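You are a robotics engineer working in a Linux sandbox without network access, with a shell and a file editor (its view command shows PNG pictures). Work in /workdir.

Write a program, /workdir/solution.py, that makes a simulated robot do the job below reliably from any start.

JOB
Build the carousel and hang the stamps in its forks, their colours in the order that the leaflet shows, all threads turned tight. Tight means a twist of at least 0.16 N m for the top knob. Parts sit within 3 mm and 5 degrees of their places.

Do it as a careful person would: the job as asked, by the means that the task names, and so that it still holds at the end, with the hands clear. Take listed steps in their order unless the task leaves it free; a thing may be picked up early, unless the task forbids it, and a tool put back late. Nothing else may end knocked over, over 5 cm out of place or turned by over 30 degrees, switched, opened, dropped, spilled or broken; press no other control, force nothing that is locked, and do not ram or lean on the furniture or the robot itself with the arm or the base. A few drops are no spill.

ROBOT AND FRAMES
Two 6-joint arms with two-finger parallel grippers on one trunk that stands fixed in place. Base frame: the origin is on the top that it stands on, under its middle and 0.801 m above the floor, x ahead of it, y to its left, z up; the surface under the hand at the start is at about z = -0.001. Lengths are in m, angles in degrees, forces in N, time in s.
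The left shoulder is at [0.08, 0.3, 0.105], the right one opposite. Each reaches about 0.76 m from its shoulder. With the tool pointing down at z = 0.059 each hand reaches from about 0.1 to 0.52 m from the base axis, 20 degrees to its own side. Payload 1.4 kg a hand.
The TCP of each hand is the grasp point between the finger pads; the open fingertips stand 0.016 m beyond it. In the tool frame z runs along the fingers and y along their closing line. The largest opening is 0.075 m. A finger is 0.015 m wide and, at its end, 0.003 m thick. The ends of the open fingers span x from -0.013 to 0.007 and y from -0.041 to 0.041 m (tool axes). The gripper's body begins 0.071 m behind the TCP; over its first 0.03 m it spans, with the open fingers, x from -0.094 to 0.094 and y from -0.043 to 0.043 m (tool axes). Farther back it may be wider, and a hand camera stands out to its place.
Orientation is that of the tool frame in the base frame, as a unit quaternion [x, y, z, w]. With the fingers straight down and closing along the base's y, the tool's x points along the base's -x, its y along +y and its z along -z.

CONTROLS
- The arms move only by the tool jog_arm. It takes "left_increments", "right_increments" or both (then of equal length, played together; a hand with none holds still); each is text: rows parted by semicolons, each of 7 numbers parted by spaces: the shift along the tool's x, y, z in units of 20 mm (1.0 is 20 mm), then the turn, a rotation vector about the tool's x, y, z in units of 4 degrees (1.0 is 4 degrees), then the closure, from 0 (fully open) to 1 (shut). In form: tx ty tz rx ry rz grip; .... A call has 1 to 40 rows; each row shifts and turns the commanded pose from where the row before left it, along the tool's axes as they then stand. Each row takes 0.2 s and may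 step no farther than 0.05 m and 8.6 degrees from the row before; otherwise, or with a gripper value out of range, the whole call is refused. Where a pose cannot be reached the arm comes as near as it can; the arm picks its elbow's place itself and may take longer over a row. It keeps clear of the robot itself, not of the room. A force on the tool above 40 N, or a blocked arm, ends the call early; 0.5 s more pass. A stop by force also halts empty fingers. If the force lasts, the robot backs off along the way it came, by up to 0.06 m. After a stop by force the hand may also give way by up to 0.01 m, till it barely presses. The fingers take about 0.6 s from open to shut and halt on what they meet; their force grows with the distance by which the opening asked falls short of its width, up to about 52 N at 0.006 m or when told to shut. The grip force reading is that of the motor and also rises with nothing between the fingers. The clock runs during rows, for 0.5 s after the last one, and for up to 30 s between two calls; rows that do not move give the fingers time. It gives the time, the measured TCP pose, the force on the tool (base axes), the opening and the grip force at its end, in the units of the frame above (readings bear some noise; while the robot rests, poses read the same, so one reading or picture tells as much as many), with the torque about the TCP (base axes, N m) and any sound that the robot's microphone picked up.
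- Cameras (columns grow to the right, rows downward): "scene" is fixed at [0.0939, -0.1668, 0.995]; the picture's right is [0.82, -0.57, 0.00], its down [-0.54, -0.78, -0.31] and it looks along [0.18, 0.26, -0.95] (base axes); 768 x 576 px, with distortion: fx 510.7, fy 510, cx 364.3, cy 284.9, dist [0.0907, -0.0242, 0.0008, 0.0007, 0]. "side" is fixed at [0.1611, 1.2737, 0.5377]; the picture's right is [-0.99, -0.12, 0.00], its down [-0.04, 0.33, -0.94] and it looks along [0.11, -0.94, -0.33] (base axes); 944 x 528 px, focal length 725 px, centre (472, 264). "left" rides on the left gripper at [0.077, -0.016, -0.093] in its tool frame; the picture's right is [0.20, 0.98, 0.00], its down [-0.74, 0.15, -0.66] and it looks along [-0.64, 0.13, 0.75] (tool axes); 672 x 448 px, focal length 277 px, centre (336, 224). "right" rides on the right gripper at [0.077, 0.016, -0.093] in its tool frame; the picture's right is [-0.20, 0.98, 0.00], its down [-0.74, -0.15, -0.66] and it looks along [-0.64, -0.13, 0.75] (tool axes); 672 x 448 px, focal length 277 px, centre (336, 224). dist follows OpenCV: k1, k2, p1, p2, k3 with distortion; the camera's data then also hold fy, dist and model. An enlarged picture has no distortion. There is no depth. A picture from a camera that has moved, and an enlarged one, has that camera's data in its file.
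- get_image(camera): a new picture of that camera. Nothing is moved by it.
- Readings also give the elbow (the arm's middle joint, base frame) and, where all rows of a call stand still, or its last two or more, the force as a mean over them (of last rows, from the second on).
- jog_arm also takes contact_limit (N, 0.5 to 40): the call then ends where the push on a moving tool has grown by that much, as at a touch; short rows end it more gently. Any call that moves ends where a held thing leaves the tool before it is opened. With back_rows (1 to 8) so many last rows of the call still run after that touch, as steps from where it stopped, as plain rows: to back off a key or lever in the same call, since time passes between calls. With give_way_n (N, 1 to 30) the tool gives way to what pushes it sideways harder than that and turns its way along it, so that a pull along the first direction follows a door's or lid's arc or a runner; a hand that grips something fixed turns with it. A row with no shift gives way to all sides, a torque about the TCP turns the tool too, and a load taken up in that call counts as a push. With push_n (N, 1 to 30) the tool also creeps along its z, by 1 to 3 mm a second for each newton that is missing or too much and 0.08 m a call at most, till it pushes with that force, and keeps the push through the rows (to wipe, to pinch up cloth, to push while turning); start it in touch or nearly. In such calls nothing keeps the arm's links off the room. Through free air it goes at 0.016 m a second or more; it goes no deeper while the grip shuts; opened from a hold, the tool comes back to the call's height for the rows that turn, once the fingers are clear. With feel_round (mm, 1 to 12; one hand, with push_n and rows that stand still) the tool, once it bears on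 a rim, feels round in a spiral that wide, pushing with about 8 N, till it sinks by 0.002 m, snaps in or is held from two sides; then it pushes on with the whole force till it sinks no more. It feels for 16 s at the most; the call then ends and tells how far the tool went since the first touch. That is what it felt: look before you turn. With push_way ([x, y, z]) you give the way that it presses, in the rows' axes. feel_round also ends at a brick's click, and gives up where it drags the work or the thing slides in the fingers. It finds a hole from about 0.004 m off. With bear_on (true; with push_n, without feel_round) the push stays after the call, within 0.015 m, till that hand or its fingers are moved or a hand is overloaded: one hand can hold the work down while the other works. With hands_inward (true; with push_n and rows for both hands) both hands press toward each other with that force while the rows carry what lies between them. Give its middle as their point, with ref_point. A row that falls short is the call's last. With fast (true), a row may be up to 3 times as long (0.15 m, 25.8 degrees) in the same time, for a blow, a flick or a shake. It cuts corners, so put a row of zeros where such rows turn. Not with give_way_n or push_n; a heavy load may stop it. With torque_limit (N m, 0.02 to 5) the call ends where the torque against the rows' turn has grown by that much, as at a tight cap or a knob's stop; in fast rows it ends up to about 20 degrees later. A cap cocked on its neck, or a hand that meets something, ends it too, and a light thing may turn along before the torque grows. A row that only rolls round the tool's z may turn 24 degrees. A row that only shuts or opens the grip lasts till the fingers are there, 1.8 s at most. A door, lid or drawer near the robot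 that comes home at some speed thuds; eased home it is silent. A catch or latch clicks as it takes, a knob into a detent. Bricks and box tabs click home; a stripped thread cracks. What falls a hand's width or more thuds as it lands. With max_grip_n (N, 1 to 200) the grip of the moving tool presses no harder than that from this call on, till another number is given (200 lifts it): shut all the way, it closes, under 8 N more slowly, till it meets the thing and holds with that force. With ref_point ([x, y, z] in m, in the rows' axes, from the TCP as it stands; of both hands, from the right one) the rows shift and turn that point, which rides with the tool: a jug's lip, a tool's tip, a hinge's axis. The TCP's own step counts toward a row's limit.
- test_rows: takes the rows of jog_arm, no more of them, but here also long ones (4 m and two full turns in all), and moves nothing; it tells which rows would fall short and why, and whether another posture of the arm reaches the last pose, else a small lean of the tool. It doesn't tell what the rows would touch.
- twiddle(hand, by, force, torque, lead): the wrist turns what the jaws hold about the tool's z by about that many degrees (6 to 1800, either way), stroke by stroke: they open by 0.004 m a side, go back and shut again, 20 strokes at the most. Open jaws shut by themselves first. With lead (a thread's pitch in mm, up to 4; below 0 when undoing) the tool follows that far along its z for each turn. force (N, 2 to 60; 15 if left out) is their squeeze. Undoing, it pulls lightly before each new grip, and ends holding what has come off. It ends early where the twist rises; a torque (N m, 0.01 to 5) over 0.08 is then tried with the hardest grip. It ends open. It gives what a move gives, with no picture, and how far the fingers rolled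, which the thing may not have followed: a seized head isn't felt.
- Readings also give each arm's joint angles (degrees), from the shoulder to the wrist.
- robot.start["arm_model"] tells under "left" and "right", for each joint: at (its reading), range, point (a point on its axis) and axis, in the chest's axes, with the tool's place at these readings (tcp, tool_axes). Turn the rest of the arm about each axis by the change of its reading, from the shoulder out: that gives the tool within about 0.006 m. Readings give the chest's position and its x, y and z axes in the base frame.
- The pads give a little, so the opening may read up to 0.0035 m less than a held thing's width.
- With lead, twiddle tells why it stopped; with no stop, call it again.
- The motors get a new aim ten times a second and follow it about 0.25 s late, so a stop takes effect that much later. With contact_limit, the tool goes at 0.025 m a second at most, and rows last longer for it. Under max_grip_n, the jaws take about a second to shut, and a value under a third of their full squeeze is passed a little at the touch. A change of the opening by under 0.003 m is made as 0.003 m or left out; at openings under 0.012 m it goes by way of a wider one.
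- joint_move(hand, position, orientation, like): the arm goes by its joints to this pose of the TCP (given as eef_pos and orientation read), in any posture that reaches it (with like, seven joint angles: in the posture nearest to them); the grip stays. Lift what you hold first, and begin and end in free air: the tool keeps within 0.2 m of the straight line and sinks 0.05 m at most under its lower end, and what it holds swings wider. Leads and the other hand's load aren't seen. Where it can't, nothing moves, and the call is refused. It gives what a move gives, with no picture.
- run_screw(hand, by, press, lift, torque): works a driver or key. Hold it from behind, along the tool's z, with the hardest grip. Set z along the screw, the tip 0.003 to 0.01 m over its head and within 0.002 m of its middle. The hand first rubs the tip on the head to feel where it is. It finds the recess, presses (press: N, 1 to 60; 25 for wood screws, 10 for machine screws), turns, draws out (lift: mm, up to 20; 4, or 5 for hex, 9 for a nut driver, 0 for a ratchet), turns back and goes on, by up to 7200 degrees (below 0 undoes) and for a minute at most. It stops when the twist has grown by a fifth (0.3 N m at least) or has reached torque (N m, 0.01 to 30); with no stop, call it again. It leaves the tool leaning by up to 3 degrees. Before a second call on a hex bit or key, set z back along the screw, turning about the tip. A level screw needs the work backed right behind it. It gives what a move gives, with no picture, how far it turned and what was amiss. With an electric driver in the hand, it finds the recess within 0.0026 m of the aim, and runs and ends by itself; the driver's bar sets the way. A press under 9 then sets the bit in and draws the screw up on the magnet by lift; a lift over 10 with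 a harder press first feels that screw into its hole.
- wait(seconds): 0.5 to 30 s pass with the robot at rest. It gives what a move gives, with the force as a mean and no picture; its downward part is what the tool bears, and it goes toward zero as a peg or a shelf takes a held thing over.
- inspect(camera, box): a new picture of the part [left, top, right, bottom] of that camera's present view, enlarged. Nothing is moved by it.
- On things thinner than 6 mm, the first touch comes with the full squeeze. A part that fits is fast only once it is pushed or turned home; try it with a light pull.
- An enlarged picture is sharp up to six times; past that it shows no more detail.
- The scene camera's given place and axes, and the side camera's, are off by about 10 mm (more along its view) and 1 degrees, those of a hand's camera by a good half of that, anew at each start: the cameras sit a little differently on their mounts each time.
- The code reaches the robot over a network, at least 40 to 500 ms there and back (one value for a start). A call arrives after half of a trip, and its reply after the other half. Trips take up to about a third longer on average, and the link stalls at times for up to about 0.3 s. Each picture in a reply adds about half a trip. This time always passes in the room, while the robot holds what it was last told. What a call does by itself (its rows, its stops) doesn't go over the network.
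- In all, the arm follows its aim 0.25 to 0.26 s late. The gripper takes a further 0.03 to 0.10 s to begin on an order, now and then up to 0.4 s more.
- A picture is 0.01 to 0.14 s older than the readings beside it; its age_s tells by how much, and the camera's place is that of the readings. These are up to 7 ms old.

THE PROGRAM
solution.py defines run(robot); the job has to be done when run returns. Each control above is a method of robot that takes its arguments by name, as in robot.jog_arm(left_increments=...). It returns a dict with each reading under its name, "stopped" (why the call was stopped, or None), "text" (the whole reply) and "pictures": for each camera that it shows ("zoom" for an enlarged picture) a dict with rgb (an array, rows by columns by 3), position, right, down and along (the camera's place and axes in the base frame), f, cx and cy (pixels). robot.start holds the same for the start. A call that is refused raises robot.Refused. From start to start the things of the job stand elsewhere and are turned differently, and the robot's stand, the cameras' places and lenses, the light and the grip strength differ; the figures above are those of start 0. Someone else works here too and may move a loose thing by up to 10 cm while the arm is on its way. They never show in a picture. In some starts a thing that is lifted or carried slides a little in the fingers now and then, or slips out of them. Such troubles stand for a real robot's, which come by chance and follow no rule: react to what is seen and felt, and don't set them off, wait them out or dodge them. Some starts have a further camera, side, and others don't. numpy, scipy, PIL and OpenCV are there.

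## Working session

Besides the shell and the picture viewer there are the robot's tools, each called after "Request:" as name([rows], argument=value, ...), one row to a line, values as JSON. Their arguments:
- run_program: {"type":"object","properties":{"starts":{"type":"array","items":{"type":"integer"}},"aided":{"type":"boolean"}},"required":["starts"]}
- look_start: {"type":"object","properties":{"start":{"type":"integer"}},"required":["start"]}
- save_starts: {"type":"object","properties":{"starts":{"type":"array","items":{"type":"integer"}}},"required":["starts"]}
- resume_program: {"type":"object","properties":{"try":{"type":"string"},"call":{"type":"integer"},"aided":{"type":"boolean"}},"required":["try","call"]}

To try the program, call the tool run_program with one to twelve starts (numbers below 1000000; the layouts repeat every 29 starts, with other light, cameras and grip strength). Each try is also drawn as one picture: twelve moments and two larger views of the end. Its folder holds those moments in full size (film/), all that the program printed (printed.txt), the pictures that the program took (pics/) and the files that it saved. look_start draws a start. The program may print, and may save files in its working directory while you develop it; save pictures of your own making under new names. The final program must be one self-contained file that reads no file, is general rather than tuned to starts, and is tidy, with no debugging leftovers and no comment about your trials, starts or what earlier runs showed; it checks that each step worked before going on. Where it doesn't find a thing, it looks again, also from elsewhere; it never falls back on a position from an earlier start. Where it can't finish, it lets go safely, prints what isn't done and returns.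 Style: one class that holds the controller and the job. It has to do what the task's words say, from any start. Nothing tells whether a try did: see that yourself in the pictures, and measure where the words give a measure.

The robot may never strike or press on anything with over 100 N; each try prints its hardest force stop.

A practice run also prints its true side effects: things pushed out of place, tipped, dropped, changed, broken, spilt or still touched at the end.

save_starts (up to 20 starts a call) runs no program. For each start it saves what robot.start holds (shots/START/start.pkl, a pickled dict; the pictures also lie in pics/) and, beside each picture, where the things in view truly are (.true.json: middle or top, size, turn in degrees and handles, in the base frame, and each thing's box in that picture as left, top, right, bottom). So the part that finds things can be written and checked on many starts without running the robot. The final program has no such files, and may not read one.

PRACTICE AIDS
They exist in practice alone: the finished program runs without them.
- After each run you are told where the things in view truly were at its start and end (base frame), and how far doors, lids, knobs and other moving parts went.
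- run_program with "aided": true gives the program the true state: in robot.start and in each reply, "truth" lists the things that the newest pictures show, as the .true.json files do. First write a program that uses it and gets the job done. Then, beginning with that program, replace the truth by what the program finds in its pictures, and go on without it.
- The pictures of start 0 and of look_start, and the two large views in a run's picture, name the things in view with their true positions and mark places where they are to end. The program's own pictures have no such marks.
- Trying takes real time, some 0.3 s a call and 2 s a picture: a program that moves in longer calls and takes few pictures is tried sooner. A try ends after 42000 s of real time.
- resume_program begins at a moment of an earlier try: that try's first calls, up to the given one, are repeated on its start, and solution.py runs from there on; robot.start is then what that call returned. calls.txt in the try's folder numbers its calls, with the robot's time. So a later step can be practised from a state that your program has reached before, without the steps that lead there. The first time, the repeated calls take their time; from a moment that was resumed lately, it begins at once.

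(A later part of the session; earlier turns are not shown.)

```bash
cd /workdir && cat src/22_search.py src/25_calib.py
```

```text
# ------------------------------------------------------------- finding things

def tones_of(rgb):
    return np.log(np.asarray(rgb, np.float32) + 12)


def balanced_tones(view):
    """The view's colours, with the light's strength and cast judged from the wooden top."""
    pixels = view.rgb[::8, ::8].reshape(-1, 3)
    red, green, blue = tones_of(pixels).T
    wooden = (np.abs(red - green - 0.17) < 0.11) & (np.abs(green - blue - 0.3) < 0.13)
    gain = WOOD / np.median(pixels[wooden], 0) if wooden.sum() > 100 else 1
    return tones_of(cv2.GaussianBlur(view.rgb, (0, 0), 0.8) * gain)


def studied(view):
    view.tones = balanced_tones(view)
    return find_edges(view, view.distance)


def colour_distance(tones, paint):
    """How unlike a paint the tones are: a squared distance in units of the usual spread."""
    wanted = tones_of(PAINTS[paint])
    grey, chroma = unit(np.ones(3)), wanted - wanted.mean()
    axes = np.array([grey / 0.7, unit(chroma) / (0.08 + 0.2 * norm(chroma)),
                     np.cross(grey, unit(chroma)) / (0.06 + 0.08 * norm(chroma))], np.float32)
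    return np.square((tones - wanted) @ axes.T) @ np.ones(3, np.float32)


def spots(view, paint, radius, count):
    """The clearest round patches of a paint, as strength and pixel."""
    step = max(1, int(radius * view.f / view.distance / 3))
    size = radius * view.f / view.distance / step
    like = np.exp(-0.5 * colour_distance(view.tones[::step, ::step], paint))
    blob = cv2.GaussianBlur(like, (0, 0), 0.55 * size) - cv2.GaussianBlur(like, (0, 0), 1.3 * size)
    kernel = np.ones((2 * int(size) + 1,) * 2, np.uint8)
    rows, columns = np.nonzero((blob >= cv2.dilate(blob, kernel)) & (blob > 0.04))
    pixels = np.c_[columns, rows] * step + 0.5
    places = on_level(view, pixels, 0.03)
    near = norm(places - view.aim, axis=1) < 1.2 * view.radius
    order = np.argsort(-blob[rows, columns][near])[:count]
    return list(zip(blob[rows, columns][near][order], pixels[near][order]))


@lru_cache(maxsize=None)
def resting_poses(kind, fallen):
    """The poses in which a thing can stand, or lie, on a level top."""
    poses = []
    for axis, angle in KINDS[kind].falls if fallen else [(X, 0)]:
        pose = turn(axis, angle)
        cloud = apply(pose, shape_of(kind).cloud)
        period = 360 if angle % 180 else KINDS[kind].period or 1
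        step = min(12, np.degrees(10 * MM / np.ptp(cloud[:, :2], axis=0).max()))
        poses += [shift(-cloud[:, 2].min() * UP) @ turn(UP, yaw) @ pose
                  for yaw in np.arange(0, period, step)]
    return poses


def nearest_rest(kind, pose):
    """The pose, with its middle over the origin, into which a thing settles when it is put down."""
    ups = [apply(pose @ turn(UP, yaw), turn(axis, angle)[2, :3]) - pose[:3, 3]
           for axis, angle in [(X, 0)] + KINDS[kind].falls for yaw in range(0, 360, KINDS[kind].period or 2)]
    up, shape = max(ups, key=lambda way: way[2]), shape_of(kind)
    rest = turn(np.cross(up, UP), np.degrees(np.arccos(min(up[2], 1)))) @ pose
    return shift(-np.r_[apply(rest, shape.middle)[:2], apply(rest, shape.cloud)[:, 2].min()]) @ rest


def has_its_paint(view, thing, pose, screens=()):
    """Whether the picture shows the thing's colour where the pose puts it; None if that is hidden."""
    skin = shape_of(thing.kind).skin[::3]
    points = apply(pose, skin[:, 0])
    front = points = points[(skin[:, 1] @ pose[:3, :3].T * unit(view.eye - points)).sum(1) > 0.4]
    for body, margin in [((thing.kind, pose), -0.12 * MM)] + [(body, MM) for body in screens]:
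        points = points[~hidden(points, view.eye, *body, margin)]
    pixels = project(view, points)
    pixels = pixels[in_frame(view, pixels)]
    if len(pixels) < 4 + 0.3 * len(front):
        return None
    if thing.paint == "steel" and not is_lying(pose):
        return True
    tone = np.median(sample(view.tones, pixels[None])[0], 0)
    rivals = STAMP_PAINTS if "stamp" in thing.kind else [thing.paint]
    least = min(colour_distance(tone, paint) for paint in rivals)
    return bool(colour_distance(tone, thing.paint) <= min(least, 12))


def search(views, thing, fallen, allowed):
    """The matches for a loose thing in the views, at places that the test allows."""
    kind, shape, leads, found = KINDS[thing.kind], shape_of(thing.kind), [], []
    marks = [(thing.paint, kind.radius)] + [("bore", 0.004)] * (thing.kind == "tube" and not fallen)
    for paint, radius in marks:
        seen = [(strength, view, pixel) for view in views
                for strength, pixel in spots(view, paint, radius, 15)
                if allowed(on_level(view, pixel, 0.015 if fallen else kind.spot))]
        count = (6 if fallen or kind.period else 50) * (3 if paint in GREYS else 1)
        leads += sorted(seen, key=lambda lead: -lead[0])[:count]
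    for _, view, pixel in leads:
        guesses = []
        for rest in resting_poses(thing.kind, fallen):
            spot = apply(rest, kind.spot * UP)
            guess = shift(on_level(view, pixel, spot[2] + BOARD / 2) - spot) @ rest
            if in_frame(view, project(view, apply(guess, shape.cloud[::9]))).mean() > 0.97:
                guesses.append(rough_match(view, thing.kind, guess, (), 0.008 + kind.radius / 2))
        for score, guess in sorted(guesses, key=lambda pair: -pair[0])[:2]:
            if score > 0.45:
                match = fine_match(view, thing.kind, guess, (), RESTING, shape.middle)
                match.view = view
                if allowed(apply(match.pose, kind.spot * UP)) and has_its_paint(view, thing, match.pose):
                    found.append(match)
    return found


# -------------------------------------------------------------------- leaflet

def sheet_frame(points):
    """The leaning sheet among the points: x to its right, y up it, z towards the reader."""
    points = points[(np.abs(points - (0.6, 0, 0.28)) < (0.35, 0.7, 0.17)).all(1)]
    rng, members = np.random.default_rng(0), points[:0]
    for _ in range(400 if len(points) > 30 else 0):
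        a, b, c = rng.choice(points, 3, replace=False)
        normal = unit(np.cross(b - a, c - a))
        near = points[np.abs((points - a) @ normal) < 4 * MM]
        if 0.25 < abs(normal[2]) < 0.75 and len(near) > len(members):
            members = near
    if len(members) < 30:
        return None
    frame = shift(np.percentile(members, (3, 97), axis=0).mean(0))
    normal = np.linalg.svd(members - members.mean(0), full_matrices=False)[2][2]
    normal *= np.sign(normal[2])
    right = unit(np.cross(UP, normal))
    frame[:3, :3] = np.c_[right, np.cross(normal, right), normal]
    return shift(normal * (normal @ (members.mean(0) - frame[:3, 3]))) @ frame


def flattened(view, frame, half, step):
    """The tones of a square of the sheet, row 0 lowest, with the paper's colour evened out."""
    ticks = np.arange(-half, half, step)
    grid = np.dstack([*np.meshgrid(ticks, ticks), np.zeros((len(ticks),) * 2)])
    pixels = project(view, apply(frame, grid))
    rgb, shown = sample(view.rgb, pixels).astype(float), in_frame(view, pixels)
    rgb[~shown] = paper = np.percentile(rgb[shown], 75, axis=0) if shown.any() else PAPER
    return tones_of(rgb * PAPER / paper)


def dark_drawings(view, frame):
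    """The frames of the sheet's darkest drawings; the view from above is among them."""
    tones = flattened(view, frame, 0.24, 2 * MM)
    dark = np.exp(-0.25 * colour_distance(tones, "bottle green"))
    blob = cv2.GaussianBlur(dark, (0, 0), 7) - cv2.GaussianBlur(dark, (0, 0), 16)
    rows, columns = np.nonzero((blob >= cv2.dilate(blob, np.ones((25, 25)))) & (blob > 0.02))
    order = np.argsort(-blob[rows, columns])[:5]
    return [frame @ shift((2 * MM * columns[k] - 0.24, 2 * MM * rows[k] - 0.24, 0)) for k in order]


def read_plan(view, frame):
    """Each wheel's colours, anticlockwise, if the drawing there is the view from above."""
    tones = flattened(view, frame, 0.065, 0.5 * MM)
    distances = np.array([colour_distance(tones, paint) for paint in STAMP_PAINTS])
    bright = [paint not in ("black", "white") for paint in STAMP_PAINTS]
    heads = np.max([cv2.GaussianBlur(np.exp(-0.3 * one), (0, 0), 5) for one in distances[bright]], 0)
    middle, reach, best = len(heads) // 2, 26, (0, None)
    for scale in np.arange(0.3, 0.56, 0.01) / (0.5 * MM):
        rings, sums = [], []
        for name, count in FORKS.items():
            angles = np.radians(np.arange(0, 360, 2).reshape(count, -1).T)
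            ring = np.round(scale * FORK_RADIUS[name] * np.dstack([np.sin(angles), np.cos(angles)]))
            rings.append(ring.astype(int) + middle - reach)
            sums.append(np.array([sum(heads[r:r + 2 * reach, c:c + 2 * reach] for r, c in places)
                                  for places in rings[-1]]))
        total = sum(part.max(0) for part in sums)
        at = np.unravel_index(total.argmax(), total.shape)
        if total[at] > best[0]:
            best = total[at], np.vstack([ring[part[:, at[0], at[1]].argmax()] + at
                                         for ring, part in zip(rings, sums)])
    if best[1] is None:
        return None
    costs = np.array([np.median(distances[:, r - 4:r + 5, c - 4:c + 5], (1, 2)) for r, c in best[1]])
    places, paints = linear_sum_assignment(costs)
    if costs[places, paints].max() > 9:
        return None
    names = iter(np.array(list(STAMP_PAINTS))[paints].tolist())
    return {name: [next(names) for _ in range(count)] for name, count in FORKS.items()}


# ------------------------------------------------------------------ obstacles

def planes_of(corners, pose):
    return np.unique(ConvexHull(apply(pose, corners * MM)).equations.round(6), axis=0)


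def robot_fixtures():
    """The arms' base plates and the camera's mast."""
    mast = np.vstack([lathe((30, 0), sides=8), lathe((30, 700), sides=8) - 300 * X])
    return ([planes_of(block((-38, 38), (-102, 102), (-105, -84)), shift(arm_base(hand)))
             for hand in SIDE]
            + [planes_of(part, np.eye(4)) for part in (mast, lathe((55, 0), (50, 70), sides=12))])


def desk_fixtures(drawing):
    """The leaflet on its riser, the machines beside it and the shelf, from the drawing's frame."""
    edge = apply(drawing, (0.125 - drawing[2, 3]) / drawing[2, 1] * Y)
    pose = shift(edge * (1, 1, 0)) @ turn(UP, bearing(-drawing[:3, 2]))
    sheet = np.array([(x, y, z) for x, z in ((0, 125), (175, 430), (250, 125)) for y in (-120, 310)])
    parts = [sheet, block((-20, 250), (-125, 315), (0, 130)), block((5, 400), (-900, -125), (0, 110)),
             block((-10, 400), (315, 900), (0, 45)), block((160, 400), (-900, 900), (0, 500)),
             block((-30, 400), (-900, 900), (500, 800))]
    return [planes_of(part, pose) for part in parts]


def distance_to(fixtures, points):
    return np.min([(points @ planes[:, :3].T + planes[:, 3]).max(-1) for planes in fixtures], 0)


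def row_of_balls(start, end, radius, count):
    return np.c_[np.linspace(start, end, count), np.full(count, radius)]


@lru_cache(maxsize=64)
def gripper_balls(hand, opening):
    """Balls, as rows of centre and radius, that cover the gripper and its camera."""
    rows = [row_of_balls((0.087, -0.018 * SIDE[hand], -0.104), 0 * X, 0.019, 1),
            row_of_balls((0, 0, -0.125), (0.075, -0.016 * SIDE[hand], -0.108), 0.009, 6),
            row_of_balls((-0.044, 0, -0.105), (-0.044, 0, -0.185), 0.032, 4)]
    for y in (-0.034, -0.012, 0.012, 0.034):
        rows.append(row_of_balls((-0.08, y, -0.077), (-0.006, y, -0.077), 0.018, 5))
    for side in (1, -1):
        cloud = shape_of(side).cloud + side * opening / 2 * Y
        near = cloud[:, 2] > -0.02
        points = np.vstack([thinned(cloud[near], 6 * MM), thinned(cloud[~near], 15 * MM),
                            cloud[ConvexHull(cloud).vertices]])
        rows.append(np.c_[points, np.full(len(points), -FINGER_LEEWAY)])
    return np.vstack(rows)


def moved_balls(pose, balls):
    return np.c_[apply(pose, balls[:, :3]), balls[:, 3]]


def link_balls(frames):
    """Balls that cover an arm: those of its base and upper arm, and those of the rest."""
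    places = frames[:, :3, 3]
    near = [row_of_balls(places[0] - 0.07 * UP, places[1], 0.05, 3),
            row_of_balls(places[1], places[2], 0.042, 8)]
    bend = apply(frames[2], -0.06 * X)
    far = [row_of_balls(bend, places[3], 0.04, 8), row_of_balls(places[3], places[4], 0.038, 3),
           moved_balls(frames[4], row_of_balls(-0.04 * X, -0.072 * X, 0.036, 2))]
    return np.vstack(near), np.vstack(far)


# ---------------------------------------------------------------- calibration

def features(view):
    """The rays, in the camera's frame, and the descriptors of a view's keypoints."""
    sift = cv2.SIFT_create(1200, contrastThreshold=0.012, enable_precise_upscale=True)
    keys, described = sift.detectAndCompute(cv2.cvtColor(view.rgb, cv2.COLOR_RGB2GRAY), None)
    if len(keys) < 2:
        return np.tile(UP, (2, 1)), np.zeros((2, 128), np.float32)
    rays = rays_of(view, np.array([key.pt for key in keys]) + 0.5) @ view.pose[:3, :3]
    return rays, np.sqrt(described / described.sum(1, keepdims=True))


def tie_points(views):
    """Keypoints that two views share, as rows of both views' numbers and both rays."""
    found, rows = [features(view) for view in views], []
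    for i, j in combinations(range(len(views)), 2):
        if norm(views[i].eye - views[j].eye) < 0.03:
            continue
        likeness = found[i][1] @ found[j][1].T
        best = np.arange(len(likeness)), likeness.argmax(1)
        first, likeness[best] = likeness[best], -1
        pairs = np.c_[found[i][0], found[j][0][best[1]]]
        on_gripper = norm(pairs[:, :3] - pairs[:, 3:], axis=1) < 0.015
        pairs = pairs[(1 - first < 0.6 * (1 - likeness.max(1))) & ~on_gripper]
        if len(pairs) < 12:
            continue
        _, agree = cv2.findEssentialMat(pairs[:, :2] / pairs[:, 2:3], pairs[:, 3:5] / pairs[:, 5:],
                                        np.eye(3), cv2.USAC_FAST, 0.99, 0.003, 300)
        if agree is not None and agree.sum() >= 12:
            kept = np.random.default_rng(0).permutation(pairs[agree.ravel() > 0])[:60]
            rows += [(i, j, *pair) for pair in kept]
    return np.array(rows).reshape(-1, 8)


def stand_of(hand, errors):
    """The move that takes an arm's base from where it is told to be to where it is."""
    return nudge(shift(arm_base(hand)), errors) @ shift(-arm_base(hand))


def camera_model(view, errors):
    """A camera's true pose for the given errors, and how it changes with them.

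    A fixed camera has the six errors of its mount. A hand's camera has six more each
    for the arm's joints, for the arm's base and for the joints' play in this view.
    """
    if view.camera not in SIDE:
        return nudge(view.told, errors), np.eye(6)
    mount, joints, base, play = errors.reshape(4, 6)
    frames, axes = arm_frames(view.camera, view.joints + joints + play)
    pose = frames[-1] @ nudge(view.mount, mount)
    by_mount = np.kron(np.eye(2), frames[-1, :3, :3])
    by_joint = np.c_[np.radians(np.cross(axes, pose[:3, 3] - frames[:6, :3, 3])), axes].T
    by_base = leverage(pose[:3, 3] - arm_base(view.camera))
    return stand_of(view.camera, base) @ pose, np.c_[by_mount, by_joint, by_base, by_joint]


def adjust(views, tips):
    """Find the errors of the mounts and joints that make the views agree.

    tips holds, for each hand, where its camera sees the point between the fingertips.
    The views are set right. The result is each camera's errors and the points that were seen.
    """
    ties = tie_points(views)
    i, j = ties[:, :2].astype(int).T
    block_of = {"scene": np.arange(6), "left": np.arange(6, 24), "right": np.arange(24, 42)}
    doubt = np.r_[SCENE_DOUBT, HAND_DOUBT, HAND_DOUBT, np.tile(JOINT_PLAY, len(views))]
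    focal = np.array([min(view.f, 800) for view in views])
    errors = np.zeros(len(doubt))
    for tolerance in (30, 20, 10, 5, 2.5, 1.5, 1, 0.7, 0.5, 0.4, 0.4, 0.4):
        poses, slopes = np.zeros((len(views), 4, 4)), np.zeros((len(views), 6, len(errors)))
        for k, view in enumerate(views):
            own = np.r_[block_of[view.camera], 42 + 6 * k + np.arange(6 * (view.camera in SIDE))]
            poses[k], slopes[k][:, own] = camera_model(view, errors[own])
            view.pose, view.eye = poses[k], poses[k, :3, 3]
        a = np.einsum("nij,nj->ni", poses[i, :3, :3], ties[:, 2:5])
        b = np.einsum("nij,nj->ni", poses[j, :3, :3], ties[:, 5:])
        base = poses[j, :3, 3] - poses[i, :3, 3]
        across_a, across_b, across = np.cross(b, base), np.cross(base, a), np.cross(a, b)
        scale = tolerance * np.hypot(norm(across_a, axis=1) / focal[i],
                                     norm(across_b, axis=1) / focal[j])
        misses = (across * base).sum(1) / scale
        sideways = across - unit(base) * (across * unit(base)).sum(1, keepdims=True)
        by_pose = np.zeros((len(ties), len(views), 6))
        by_pose[np.arange(len(ties)), i] = np.c_[-sideways, np.radians(np.cross(a, across_a))]
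        by_pose[np.arange(len(ties)), j] = np.c_[sideways, np.radians(np.cross(b, across_b))]
        trust = 1 / (1 + misses ** 2)
        rows = [by_pose.reshape(len(ties), 6 * len(views)) @ slopes.reshape(-1, len(errors))
                * (trust / scale)[:, None], np.diag(1 / doubt)]
        wants = [-misses * trust, -errors / doubt]
        for hand, (mount, seen) in tips.items():
            mount = nudge(mount, errors[block_of[hand][:6]])
            row = np.zeros((3, len(errors)))
            row[:, block_of[hand][:6]] = leverage(mount[:3, :3] @ seen)[:3]
            rows.append(row / (0.3 * MM))
            wants.append((FINGERTIPS - apply(mount, seen)) / (0.3 * MM))
        rows, wants = np.vstack(rows), np.concatenate(wants)
        errors = errors + np.linalg.solve(rows.T @ rows, rows.T @ wants)
    depth = -(across_a * across).sum(1) / (across ** 2).sum(1)
    sure = (np.abs(misses) < 1.5) & (norm(across, axis=1) > 0.3) & (depth > 0)
    points = (poses[i, :3, 3] + a * depth[:, None])[sure]
    return {camera: errors[own] for camera, own in block_of.items()}, points


def levelling(foot, views):
    """The move that stands the foot, as all the views show it, upright at z = 0."""
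    middle = shape_of("foot").middle
    for view in views:
        find_edges(view, norm(view.eye - foot[:3, 3]))
    for reach, doubt in ((0.04, [0.015] * 3 + [2, 2, 0.1]), (0.005, [0.004] * 3 + [1, 1, 0.1])):
        matches = [fine_match(view, "foot", rough_match(view, "foot", foot, (), reach)[1], (), doubt,
                              middle) for view in views]
        frame, step = foot @ shift(middle), np.zeros(6)
        steps = [(offset(frame, match.pose @ shift(middle)), blurred(match.weight, VIEW_DOUBT))
                 for match in matches if match.score > 0.4]
        for spread in (1e4, 100, 30, 10):
            trusted = [(seen, weight / (1 + (seen - step) @ weight @ (seen - step) / spread))
                       for seen, weight in steps]
            step = np.linalg.solve(sum(weight for _, weight in trusted) + np.diag(np.square(doubt) ** -1),
                                   sum((weight @ seen for seen, weight in trusted), np.zeros(6)))
        foot = nudge(frame, step) @ shift(-middle)
    return shift(-foot[2, 3] * UP) @ upright(foot) @ inv(foot)


def blurred(weight, doubt):
    """The weight of a measurement to which a further error of that size is added."""
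    return weight @ inv(np.eye(6) + np.diag(np.square(doubt)) @ weight)
```

```bash
cd /workdir && cat src/30_motion.py src/40_sense.py
```

```text
class CarouselBuilder:
    """The controller and the job. A step that goes wrong raises RuntimeError and is tried anew."""

    def __init__(self, robot):
        self.robot, self.reply = robot, robot.start
        self.arms = {}
        for hand in SIDE:
            mount = inv(self.told_pose(hand)) @ picture_pose(robot.start["pictures"][hand])
            self.arms[hand] = Record(aim=self.joints(hand), opening=FULL_OPENING,
                                     offsets=np.zeros(6), stand=np.eye(4), told_mount=mount,
                                     mount=mount, way_out=[])
        self.scene_error = np.eye(4)
        self.fixtures, self.floor, self.caution = robot_fixtures(), 0.09, 0.045
        self.things, self.unseen, self.order, self.tight = [], [], {}, False
        self.foot = self.new_thing("foot", "bottle green")

    def new_thing(self, kind, paint):
        name = f"{paint} stamp" if "stamp" in kind else kind
        thing = Record(number=len(self.things), name=name, kind=kind, paint=paint, pose=None,
                       holder=None, fork=None, doubtful=False, rounds=0, misses=[])
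        self.things.append(thing)
        return thing

    # ------------------------------------------------------------- the arms' state

    def told_pose(self, hand):
        pose = shift(self.reply[hand + "_eef_pos"])
        pose[:3, :3] = Rotation.from_quat(self.reply[hand + "_orientation"]).as_matrix()
        return pose

    def joints(self, hand):
        return arm_joints(hand, self.told_pose(hand))

    def frames(self, hand, joints):
        return self.arms[hand].stand @ arm_frames(hand, joints + self.arms[hand].offsets)[0]

    def tool(self, hand):
        return self.frames(hand, self.joints(hand))[-1]

    def joints_for(self, hand, tool):
        return arm_joints(hand, inv(self.arms[hand].stand) @ tool) - self.arms[hand].offsets

    def width(self, hand):
        return self.reply[hand + "_width"]

    def load(self, hand):
        return next((thing for thing in self.things if thing.holder == hand), None)

    # ----------------------------------------------------------- the things' state

    def frame_of(self, holder):
        """The pose of what holds a thing: a hand, another thing or, with None, the work top."""
        if holder is None:
            return np.eye(4)
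        return self.tool(holder) if isinstance(holder, str) else self.pose_of(holder)

    def pose_of(self, thing):
        return self.frame_of(thing.holder) @ thing.pose

    def put(self, thing, holder, pose):
        """Note where a thing is and what holds it."""
        thing.holder, thing.pose = holder, inv(self.frame_of(holder)) @ pose

    def known(self):
        return [thing for thing in self.things if thing.pose is not None]

    def part(self, kind):
        return next(thing for thing in self.things if thing.kind == kind)

    def held_by(self, holder):
        return [thing for thing in self.things if thing.holder == holder]

    def fitted(self):
        return [thing for thing in self.things if isinstance(thing.holder, Record)]

    def loose(self):
        return [thing for thing in self.held_by(None) if thing is not self.foot]

    @contextmanager
    def supposing(self, thing, holder, pose):
        """Take a thing to be elsewhere for a moment."""
        before = thing.holder, thing.pose
        self.put(thing, holder, pose)
        yield
        thing.holder, thing.pose = before

    # ------------------------------------------------------------------ clearance

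    def obstacles(self, hand, without=(), working=False):
        """What a hand has to keep clear of.

        At work the other arm makes way, and the fingers may go down to the top.
        """
        clouds = [apply(self.pose_of(thing), shape_of(thing.kind).cloud) for thing in self.known()
                  if thing.holder != hand and thing not in without]
        frames = self.frames(OTHER[hand], self.joints(OTHER[hand]))
        near, far = link_balls(frames)
        gripper = moved_balls(frames[-1], gripper_balls(OTHER[hand], self.arms[OTHER[hand]].opening))
        balls = np.vstack([near, far, gripper[gripper[:, 3] > 0], gripper[gripper[:, 3] < 0][::12]])
        return Record(tree=cKDTree(np.vstack(clouds + [-UP])), balls=near[:3] if working else balls,
                      floors=(BOARD, -1) if working else (self.floor, self.floor))

    def clearance(self, hand, joints, obstacles, opening=None, load=None):
        """The least gap between an arm in a posture, with its load, and anything else."""
        frames = self.frames(hand, joints)
        if opening is None:
            opening = GRIPS[load.kind].width if load else self.arms[hand].opening
        balls = gripper_balls(hand, opening)
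        if load:
            points = apply(load.pose, shape_of(load.kind).cloud[::7])
            balls = np.vstack([balls, np.c_[points, np.zeros(len(points))]])
        near, far = link_balls(frames)
        balls = np.vstack([far, moved_balls(frames[-1], balls)])
        centres, radii = balls[:, :3], balls[:, 3]
        own = (cdist(centres, near[:, :3]) - near[:, 3]).min(1) - 0.005
        own[:len(far)] = 1
        others = np.min([obstacles.tree.query(centres, eps=0.1, distance_upper_bound=0.06 + self.caution)[0],
                         (cdist(centres, obstacles.balls[:, :3]) - obstacles.balls[:, 3]).min(1) - 0.01,
                         distance_to(self.fixtures, centres)], 0)
        height = centres[:, 2] - np.where(radii > 0, *obstacles.floors)
        return (np.min([own, others - self.caution, height], 0) - radii).min()

    def route(self, hand, goal, margin=MARGIN):
        """Postures that lead clear of everything to the goal, or None."""
        load, obstacles = self.load(hand), self.obstacles(hand)
        nodes = [self.joints(hand), goal]
        ends = [(end, self.clearance(hand, end, obstacles, load=load)) for end in nodes]
        for end in nodes[:2]:
            tool = self.frames(hand, end)[-1]
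            back = -heading(bearing(-tool[:3, 0]))
            for away, up in ((0, 0.04), (0, 0.1), (0.05, 0.05), (0.1, 0.03), (0.1, 0.12), (0, 0.18)):
                nodes.append(self.joints_for(hand, shift(away * back + up * UP) @ tool))
        for outward, shape in product(-np.linspace(nodes[0][0], goal[0], 3), WAYPOINTS):
            nodes.append(posture(hand, outward, *shape))
        nodes = nodes[:2] + [np.clip(node, *(JOINT_RANGE + (4, -4)).T) for node in nodes[2:]]

        @lru_cache(maxsize=None)
        def free(i, j):
            share, length = 0, travel(nodes[i], nodes[j]) + 1e-6
            while share < 1:
                joints = nodes[i] + share * (nodes[j] - nodes[i])
                needed = min([margin] + [gap - 1.5 * MM + margin * travel(end, joints) / 0.075
                                         for end, gap in ends])
                spare = self.clearance(hand, joints, obstacles, load=load) - needed
                if spare < 0:
                    return False
                share += np.clip(0.7 * spare, 0.008, 0.03) / length
            return True

        lengths = np.array([[travel(a, b) + 0.03 for b in nodes] for a in nodes])
        while True:
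            way, before = [1], dijkstra(lengths, indices=0, return_predecessors=True)[1]
            if before[1] < 0:
                return None
            while way[0]:
                way.insert(0, before[way[0]])
            blocked = next((leg for leg in zip(way, way[1:]) if not free(*leg)), None)
            if not blocked:
                return [nodes[k] for k in way[1:]]
            lengths[blocked] = lengths[blocked[::-1]] = np.inf

    # --------------------------------------------------------------------- motion

    def play(self, hand, postures, stride=0.035, **options):
        """Move through the postures, by about stride a row. Tell whether the move was completed."""
        arm, rows = self.arms[hand], []
        pose = arm_frames(hand, arm.aim)[0][-1]
        for goal in postures:
            count = max(travel(arm.aim, goal) / stride, 1)
            while True:
                aims = np.linspace(arm.aim, goal, round(count) + 1)[1:]
                poses = [pose] + [arm_frames(hand, aim)[0][-1] for aim in aims]
                steps = np.array([offset(np.eye(4), inv(a) @ b) for a, b in zip(poses, poses[1:])])
                if norm(steps[:, :3], axis=1).max() < 0.048 and norm(steps[:, 3:], axis=1).max() < 8.3:
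                    break
                count = 1.15 * count + 1
            rows += [[*step[:3] / 0.02, *step[3:] / 4, 1 - arm.opening / FULL_OPENING] for step in steps]
            arm.aim, pose = aims[-1], poses[-1]
        for first in range(0, len(rows), 40):
            text = "; ".join(" ".join(f"{value:.5f}" for value in row) for row in rows[first:first + 40])
            self.reply = self.robot.jog_arm(**{hand + "_increments": text}, **options)
            if self.reply["stopped"]:
                arm.aim = self.joints(hand)
                break
        thing = self.load(hand)
        if thing and not self.holds(hand, thing):
            self.release(hand)
            raise RuntimeError(f"the {thing.name} slipped out of the fingers")
        return not self.reply["stopped"]

    def back_out(self, hand):
        """Leave a narrow place by the way that was noted on going in."""
        arm = self.arms[hand]
        while arm.way_out:
            self.glide(hand, arm.way_out.pop(0), 0.006)

    def go(self, hand, goal):
        """Travel through free air to a posture."""
        self.back_out(hand)
        if travel(self.arms[hand].aim, goal) < 0.004:
            return
        postures = self.route(hand, goal) or self.route(hand, goal, MARGIN / 3)
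        if postures is None:
            raise RuntimeError(f"the {hand} arm has no free way")
        if not self.play(hand, postures):
            raise RuntimeError(f"the {hand} arm was stopped: {self.reply['stopped']}")
        self.settle(hand, 0.7)

    def park(self, outward=125):
        """Swing both arms out of the scene camera's way."""
        for hand in SIDE:
            self.go(hand, posture(hand, outward, 0.33, 0.22, 28))

    def rest(self, hand):
        """Draw an arm back and aside, out of the other one's way."""
        self.go(hand, posture(hand, 70, *WAYPOINTS[0]))

    def glide(self, hand, goal, stride=0.008, **options):
        """Move the tool straight to a pose. Tell whether the move was completed."""
        arm = self.arms[hand]
        start = self.frames(hand, arm.aim)[-1]
        step = offset(start, goal)
        count = int(max(norm(step[:3]) / stride, norm(step[3:]) / 5)) + 1
        postures = [self.joints_for(hand, nudge(start, step * (k + 1) / count)) for k in range(count)]
        if min(map(joint_margin, postures)) < -1:
            raise RuntimeError(f"the {hand} arm cannot reach")
        return self.play(hand, postures, **options)

    def steer(self, hand, goal, stride=0.008, slack=1):
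        """Glide to a pose till the soft joints come to rest there. Tell whether they did."""
        for _ in range(4):
            if not self.glide(hand, goal, stride):
                return False
            self.settle(hand, 0.45)
            miss = offset(self.tool(hand), goal)
            if norm(miss / (MM, MM, 1.6 * MM, 1, 1, 1)) < slack:
                break
        return norm(miss[:3]) < 3 * MM

    def settle(self, hand, share):
        """Learn from where the joints have come to rest what they are truly aiming at."""
        arm = self.arms[hand]
        arm.aim = arm.aim + share * (self.joints(hand) - arm.aim)

    def set_opening(self, hand, opening, **options):
        arm = self.arms[hand]
        arm.opening = opening
        self.play(hand, [arm.aim], **options)

    def holds(self, hand, thing):
        return -0.007 < self.width(hand) - GRIPS[thing.kind].width < 0.004

    def release(self, hand):
        """Open the fingers a little, and leave the load where it is."""
        thing = self.load(hand)
        if thing:
            self.put(thing, None, self.pose_of(thing))
            self.arms[hand].way_out = []
            self.set_opening(hand, GRIPS[thing.kind].width + RELEASE)

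    # -------------------------------------------------------------------- looking

    def camera_pose(self, camera, told=None):
        """Where a camera truly is, now or when it is told to be at a pose."""
        if camera not in SIDE:
            return self.scene_error @ picture_pose(self.robot.start["pictures"][camera])
        arm = self.arms[camera]
        joints = self.joints(camera) if told is None else arm_joints(camera, told @ inv(arm.told_mount))
        return self.frames(camera, joints)[-1] @ arm.mount

    def snap(self, camera, point, radius):
        """A new picture, enlarged to show a ball of that radius round the point."""
        whole = view_of(self.robot.start["pictures"][camera], self.camera_pose(camera))
        distance = max((point - whole.eye) @ whole.pose[:3, 2], 0.05)
        share = whole.f * radius * norm(point - whole.eye) / distance ** 2 / whole.size[1]
        half = whole.size * np.clip(share, 1 / 12, 1 / 2)
        middle = np.clip(project(whole, point), half, whole.size - half)
        box = [round(edge) for edge in np.r_[middle - half, middle + half]]
        picture = self.robot.inspect(camera=camera, box=box)["pictures"]["zoom"]
        view = view_of(picture, self.camera_pose(camera, picture_pose(picture)))
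        view.camera, view.told = camera, picture_pose(picture)
        view.aim, view.radius, view.distance = point, radius, distance
        return view

    def look(self, camera, point, radius):
        return studied(self.snap(camera, point, radius))

    def tiles(self):
        """The scene camera's views of the whole work top."""
        whole = view_of(self.robot.start["pictures"]["scene"], self.camera_pose("scene"))
        points = np.array(list(product((0.11, 0.38), np.linspace(-0.46, 0.58, 5), [0.03])))
        return [self.look("scene", point, 0.22) for point in points
                if in_frame(whole, project(whole, point), -60)]

    def allows(self, thing, place):
        """Whether a loose thing can be at a place, going by what else is known to be there."""
        taken = [(apply(other.pose, KINDS[other.kind].spot * UP), 0.017) for other in self.known()
                 if other is not thing and other.holder is None]
        return (distance_to(self.fixtures, place) > 0
                and sum(norm((place - miss)[:2]) < 0.012 for miss in thing.misses) < 2
                and all(norm((place - spot)[:2]) > room for spot, room in taken))

    def find(self, thing, views):
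        """Look for a loose thing in the views, and confirm the best leads in closer ones."""
        allowed, best = partial(self.allows, thing), None
        for fallen in (False, True):
            checked = []
            for lead in sorted(search(views, thing, fallen, allowed), key=lambda match: -match.score):
                shape = shape_of(thing.kind)
                place = apply(lead.pose, shape.middle)
                if lead.score < 0.35 or len(checked) == 3:
                    break
                if any(norm(place - other) < 0.02 for other in checked):
                    continue
                checked.append(place)
                close = [self.look(lead.view.camera, place, shape.size + 0.045)]
                matches = search(close, thing, False, allowed)
                for match in matches:
                    match.score += 0.05
                matches += search(close, thing, True, allowed)
                best = max(matches + [best] * bool(best), key=lambda match: match.score, default=None)
                if best and best.score > KINDS[thing.kind].sure:
                    thing.holder, thing.pose, thing.doubtful = None, best.pose, False
                    return True
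        return False

    # ------------------------------------------------------------------ measuring

    def screens(self, view, thing):
        """The bodies that may hide a part of a thing in a view."""
        def cone(kind, pose):
            way = apply(pose, shape_of(kind).middle) - view.eye
            return unit(way), np.arcsin(min(shape_of(kind).size / norm(way), 1))

        bodies = [(other.kind, self.pose_of(other)) for other in self.known() if other is not thing]
        for hand in SIDE:
            bodies += gripper_bodies(self.tool(hand), self.width(hand))
        axis, spread = cone(thing.kind, self.pose_of(thing))
        return [body for body in bodies
                if cone(*body)[0] @ axis > np.cos(cone(*body)[1] + spread)]

    def match(self, view, thing):
        """The best match of a thing in a view, near where it is believed to be."""
        pose, screens = self.pose_of(thing), self.screens(view, thing)
        pivot = UP * np.clip(apply(inv(pose), view.aim)[2], 0, 2 * shape_of(thing.kind).middle[2])
        centre, axis, angles, doubt = apply(pose, pivot), UP, [0], [0.004] * 3 + [1, 1, 5]
        if isinstance(thing.holder, str):
            axis, angles, doubt = self.tool(thing.holder)[:3, 1], [0, -6, 6, -13, 13], [0.003] * 3 + [4] * 3
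        elif thing.kind in FORKS:
            angles = wrap(np.arange(0, KINDS[thing.kind].period, 3), KINDS[thing.kind].period)
        elif KINDS[thing.kind].period or is_lying(pose):
            angles = [0, -8, 8]
        if is_lying(pose) or thing.doubtful:
            doubt[3:5] = 4, 4
        guesses = [rough_match(view, thing.kind, shift(depth * unit(centre - view.eye))
                               @ turn(axis, angle, centre) @ pose, screens, 0.011)
                   for depth in (0, -0.006, 0.006) for angle in angles]
        guesses = [pose] + [guess for _, guess in sorted(guesses, key=lambda pair: -pair[0])[:3]]
        best = max((fine_match(view, thing.kind, guess, screens, doubt, pivot) for guess in guesses),
                   key=lambda match: match.score)
        best.view, best.thing, best.centre = view, thing, centre
        best.step = offset(pose @ shift(pivot), best.pose @ shift(pivot))
        return best

    def measure(self, cameras, thing, parts, point, radius):
        """Set a thing's pose and the carousel's right by new pictures. Return what was seen.

        The first camera counts as true, the others only for how the things lie to each other.
        The carousel is judged by the given parts; it moves as one, but for the turn of its wheels.
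        """
        views = [self.look(camera, point, radius) for camera in cameras]
        matches = [(k, self.match(view, one)) for k, view in enumerate(views)
                   for one in filter(None, [thing] + parts)]
        matches = [(k, match) for k, match in matches if match.score > SEEN]
        doubt = np.r_[[0.004, 0.004, 0.002, 0.3, 0.3, 0.001], [0.004] * 3 + [5] * 3,
                      [1e-6] * 3 + [1e-4] * 3, ([0.003] * 3 + [0.4] * 3) * (len(views) - 1)]
        weight, wish = np.diag(doubt ** -2.0), np.zeros(len(doubt))
        for k, match in matches:
            chosen = np.zeros(len(doubt) // 6)
            chosen[[int(match.thing is thing), 2 + k]] = 1
            slopes = np.kron(chosen, leverage(match.centre - point))
            trust = blurred(match.weight, MATCH_DOUBT if match.thing in (thing, self.foot) else PLAY_ON_ROD)
            weight, wish = weight + slopes.T @ trust @ slopes, wish + slopes.T @ trust @ match.step
        steps, seen = np.linalg.solve(weight, wish).reshape(-1, 6), []
        pose = thing and nudge(shift(point), steps[1]) @ shift(-point) @ self.pose_of(thing)
        self.foot.pose = shift(steps[0, :3]) @ self.foot.pose
        for _, match in matches:
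            if match.thing not in seen:
                seen.append(match.thing)
                if match.thing in parts and match.thing.kind in FORKS:
                    match.thing.pose = nudge(match.thing.pose, np.r_[0, 0, 0, match.step[3:]])
        if thing:
            self.put(thing, thing.holder, pose)
        return seen

    # ---------------------------------------------------------------- calibration

    def see_fingertips(self, hand):
        """Where the hand's camera has the point between the open fingertips, and how surely."""
        tool = self.tool(hand)
        view = self.look(hand, apply(tool, FINGERTIPS), 0.042)
        guesses = [rough_match(view, "open jaws", shift(depth * view.pose[:3, 2]) @ tool, (), 0.018,
                               -0.014)[1] for depth in np.linspace(-0.015, 0.015, 7)]
        match = max((fine_match(view, "open jaws", guess, (), [0.005] * 3 + [0.5] * 3, FINGERTIPS, -0.014)
                     for guess in guesses), key=lambda match: match.score)
        return match.score, apply(inv(view.pose) @ match.pose, FINGERTIPS)

    def viewpoints(self, hand, count):
        """Postures, as unlike each other as can be, from which a hand's camera sees the work."""
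        rng, obstacles, choices = np.random.default_rng(0), self.obstacles(hand), []
        for _ in range(900):
            way, reach, height, tilt, roll, aside = rng.uniform((-75, 0.17, 0.14, -5, -55, -0.25),
                                                                (65, 0.45, 0.3, 55, 55, 0.25))
            place = arm_base(hand) * (1, 1, 0) + reach * heading(way * SIDE[hand]) + height * UP
            facing = bearing(self.foot.pose[:3, 3] + (0.15, aside, 0) - place)
            joints = self.joints_for(hand, tool_pose(place, facing, tilt, roll))
            if (place[0] < self.foot.pose[0, 3] + 0.01 and joint_margin(joints) > 6
                    and self.frames(hand, joints)[:, 2, 3].max() < 0.48
                    and self.clearance(hand, joints, obstacles) > MARGIN):
                choices.append(joints)
        chosen = choices[:1]
        while len(chosen) < min(count, len(choices)):
            chosen.append(choices[cdist(choices, chosen).min(1).argmax()])
        tour = [self.joints(hand)]
        while chosen:
            tour.append(chosen.pop(np.argmin([travel(tour[-1], joints) for joints in chosen])))
        return tour[1:]

    def calibrate(self):
        """Find the errors of the arms and cameras, and make the work top the level z = 0."""
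        self.scene_error = np.eye(4)
        for outward in PARKING:
            self.park(outward)
            views = self.tiles()
            if self.find(self.foot, views):
                break
        else:
            raise RuntimeError("the foot is nowhere to be seen")
        views += [self.snap("scene", self.foot.pose[:3, 3] + (0.2, aside, 0.24), 0.14)
                  for aside in (-0.12, 0.1)]
        tips = {}
        for hand, arm in self.arms.items():
            seen = []
            for number, joints in enumerate(self.viewpoints(hand, 14)):
                postures = self.route(hand, joints)
                if postures and self.play(hand, postures):
                    view = self.snap(hand, apply(self.camera_pose(hand), 0.3 * UP), 1)
                    view.mount = arm.told_mount
                    view.joints = arm_joints(hand, view.told @ inv(view.mount))
                    views.append(view)
                if number % 3 == 0:
                    seen.append(self.see_fingertips(hand))
            clearest = sorted(seen, key=lambda pair: -pair[0])[:3]
            tips[hand] = arm.told_mount, np.median([point for _, point in clearest], 0)
            self.park()
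        errors, points = adjust(views, tips)
        self.scene_error = views[0].pose @ inv(views[0].told)
        foot = self.scene_error @ self.foot.pose
        level = levelling(foot, [view for view in views if in_frame(view, project(view, foot[:3, 3]))])
        self.scene_error = level @ self.scene_error
        for hand, arm in self.arms.items():
            mount, arm.offsets, base = errors[hand].reshape(3, 6)
            arm.mount, arm.stand = nudge(arm.told_mount, mount), level @ stand_of(hand, base)
        self.foot.pose = shift((level @ foot)[:3, 3])
        return apply(level, points)

    def read_leaflet(self, points):
        """The colours for each wheel, from the leaflet's view from above."""
        sheet = sheet_frame(points)
        if sheet is None:
            raise RuntimeError("the leaflet is nowhere to be seen")
        for camera in ("scene", "right", "left"):
            if camera in SIDE:
                outward = SIDE[camera] * bearing(sheet[:3, 3] - arm_base(camera))
                self.go(camera, posture(camera, outward, 0.2, 0.3, 65))
            for drawing in dark_drawings(self.snap(camera, sheet[:3, 3], 0.22), sheet):
                plan = read_plan(self.snap(camera, drawing[:3, 3], 0.075), drawing)
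                if plan:
                    self.fixtures += desk_fixtures(drawing)
                    return plan
        raise RuntimeError("the leaflet cannot be read")
```

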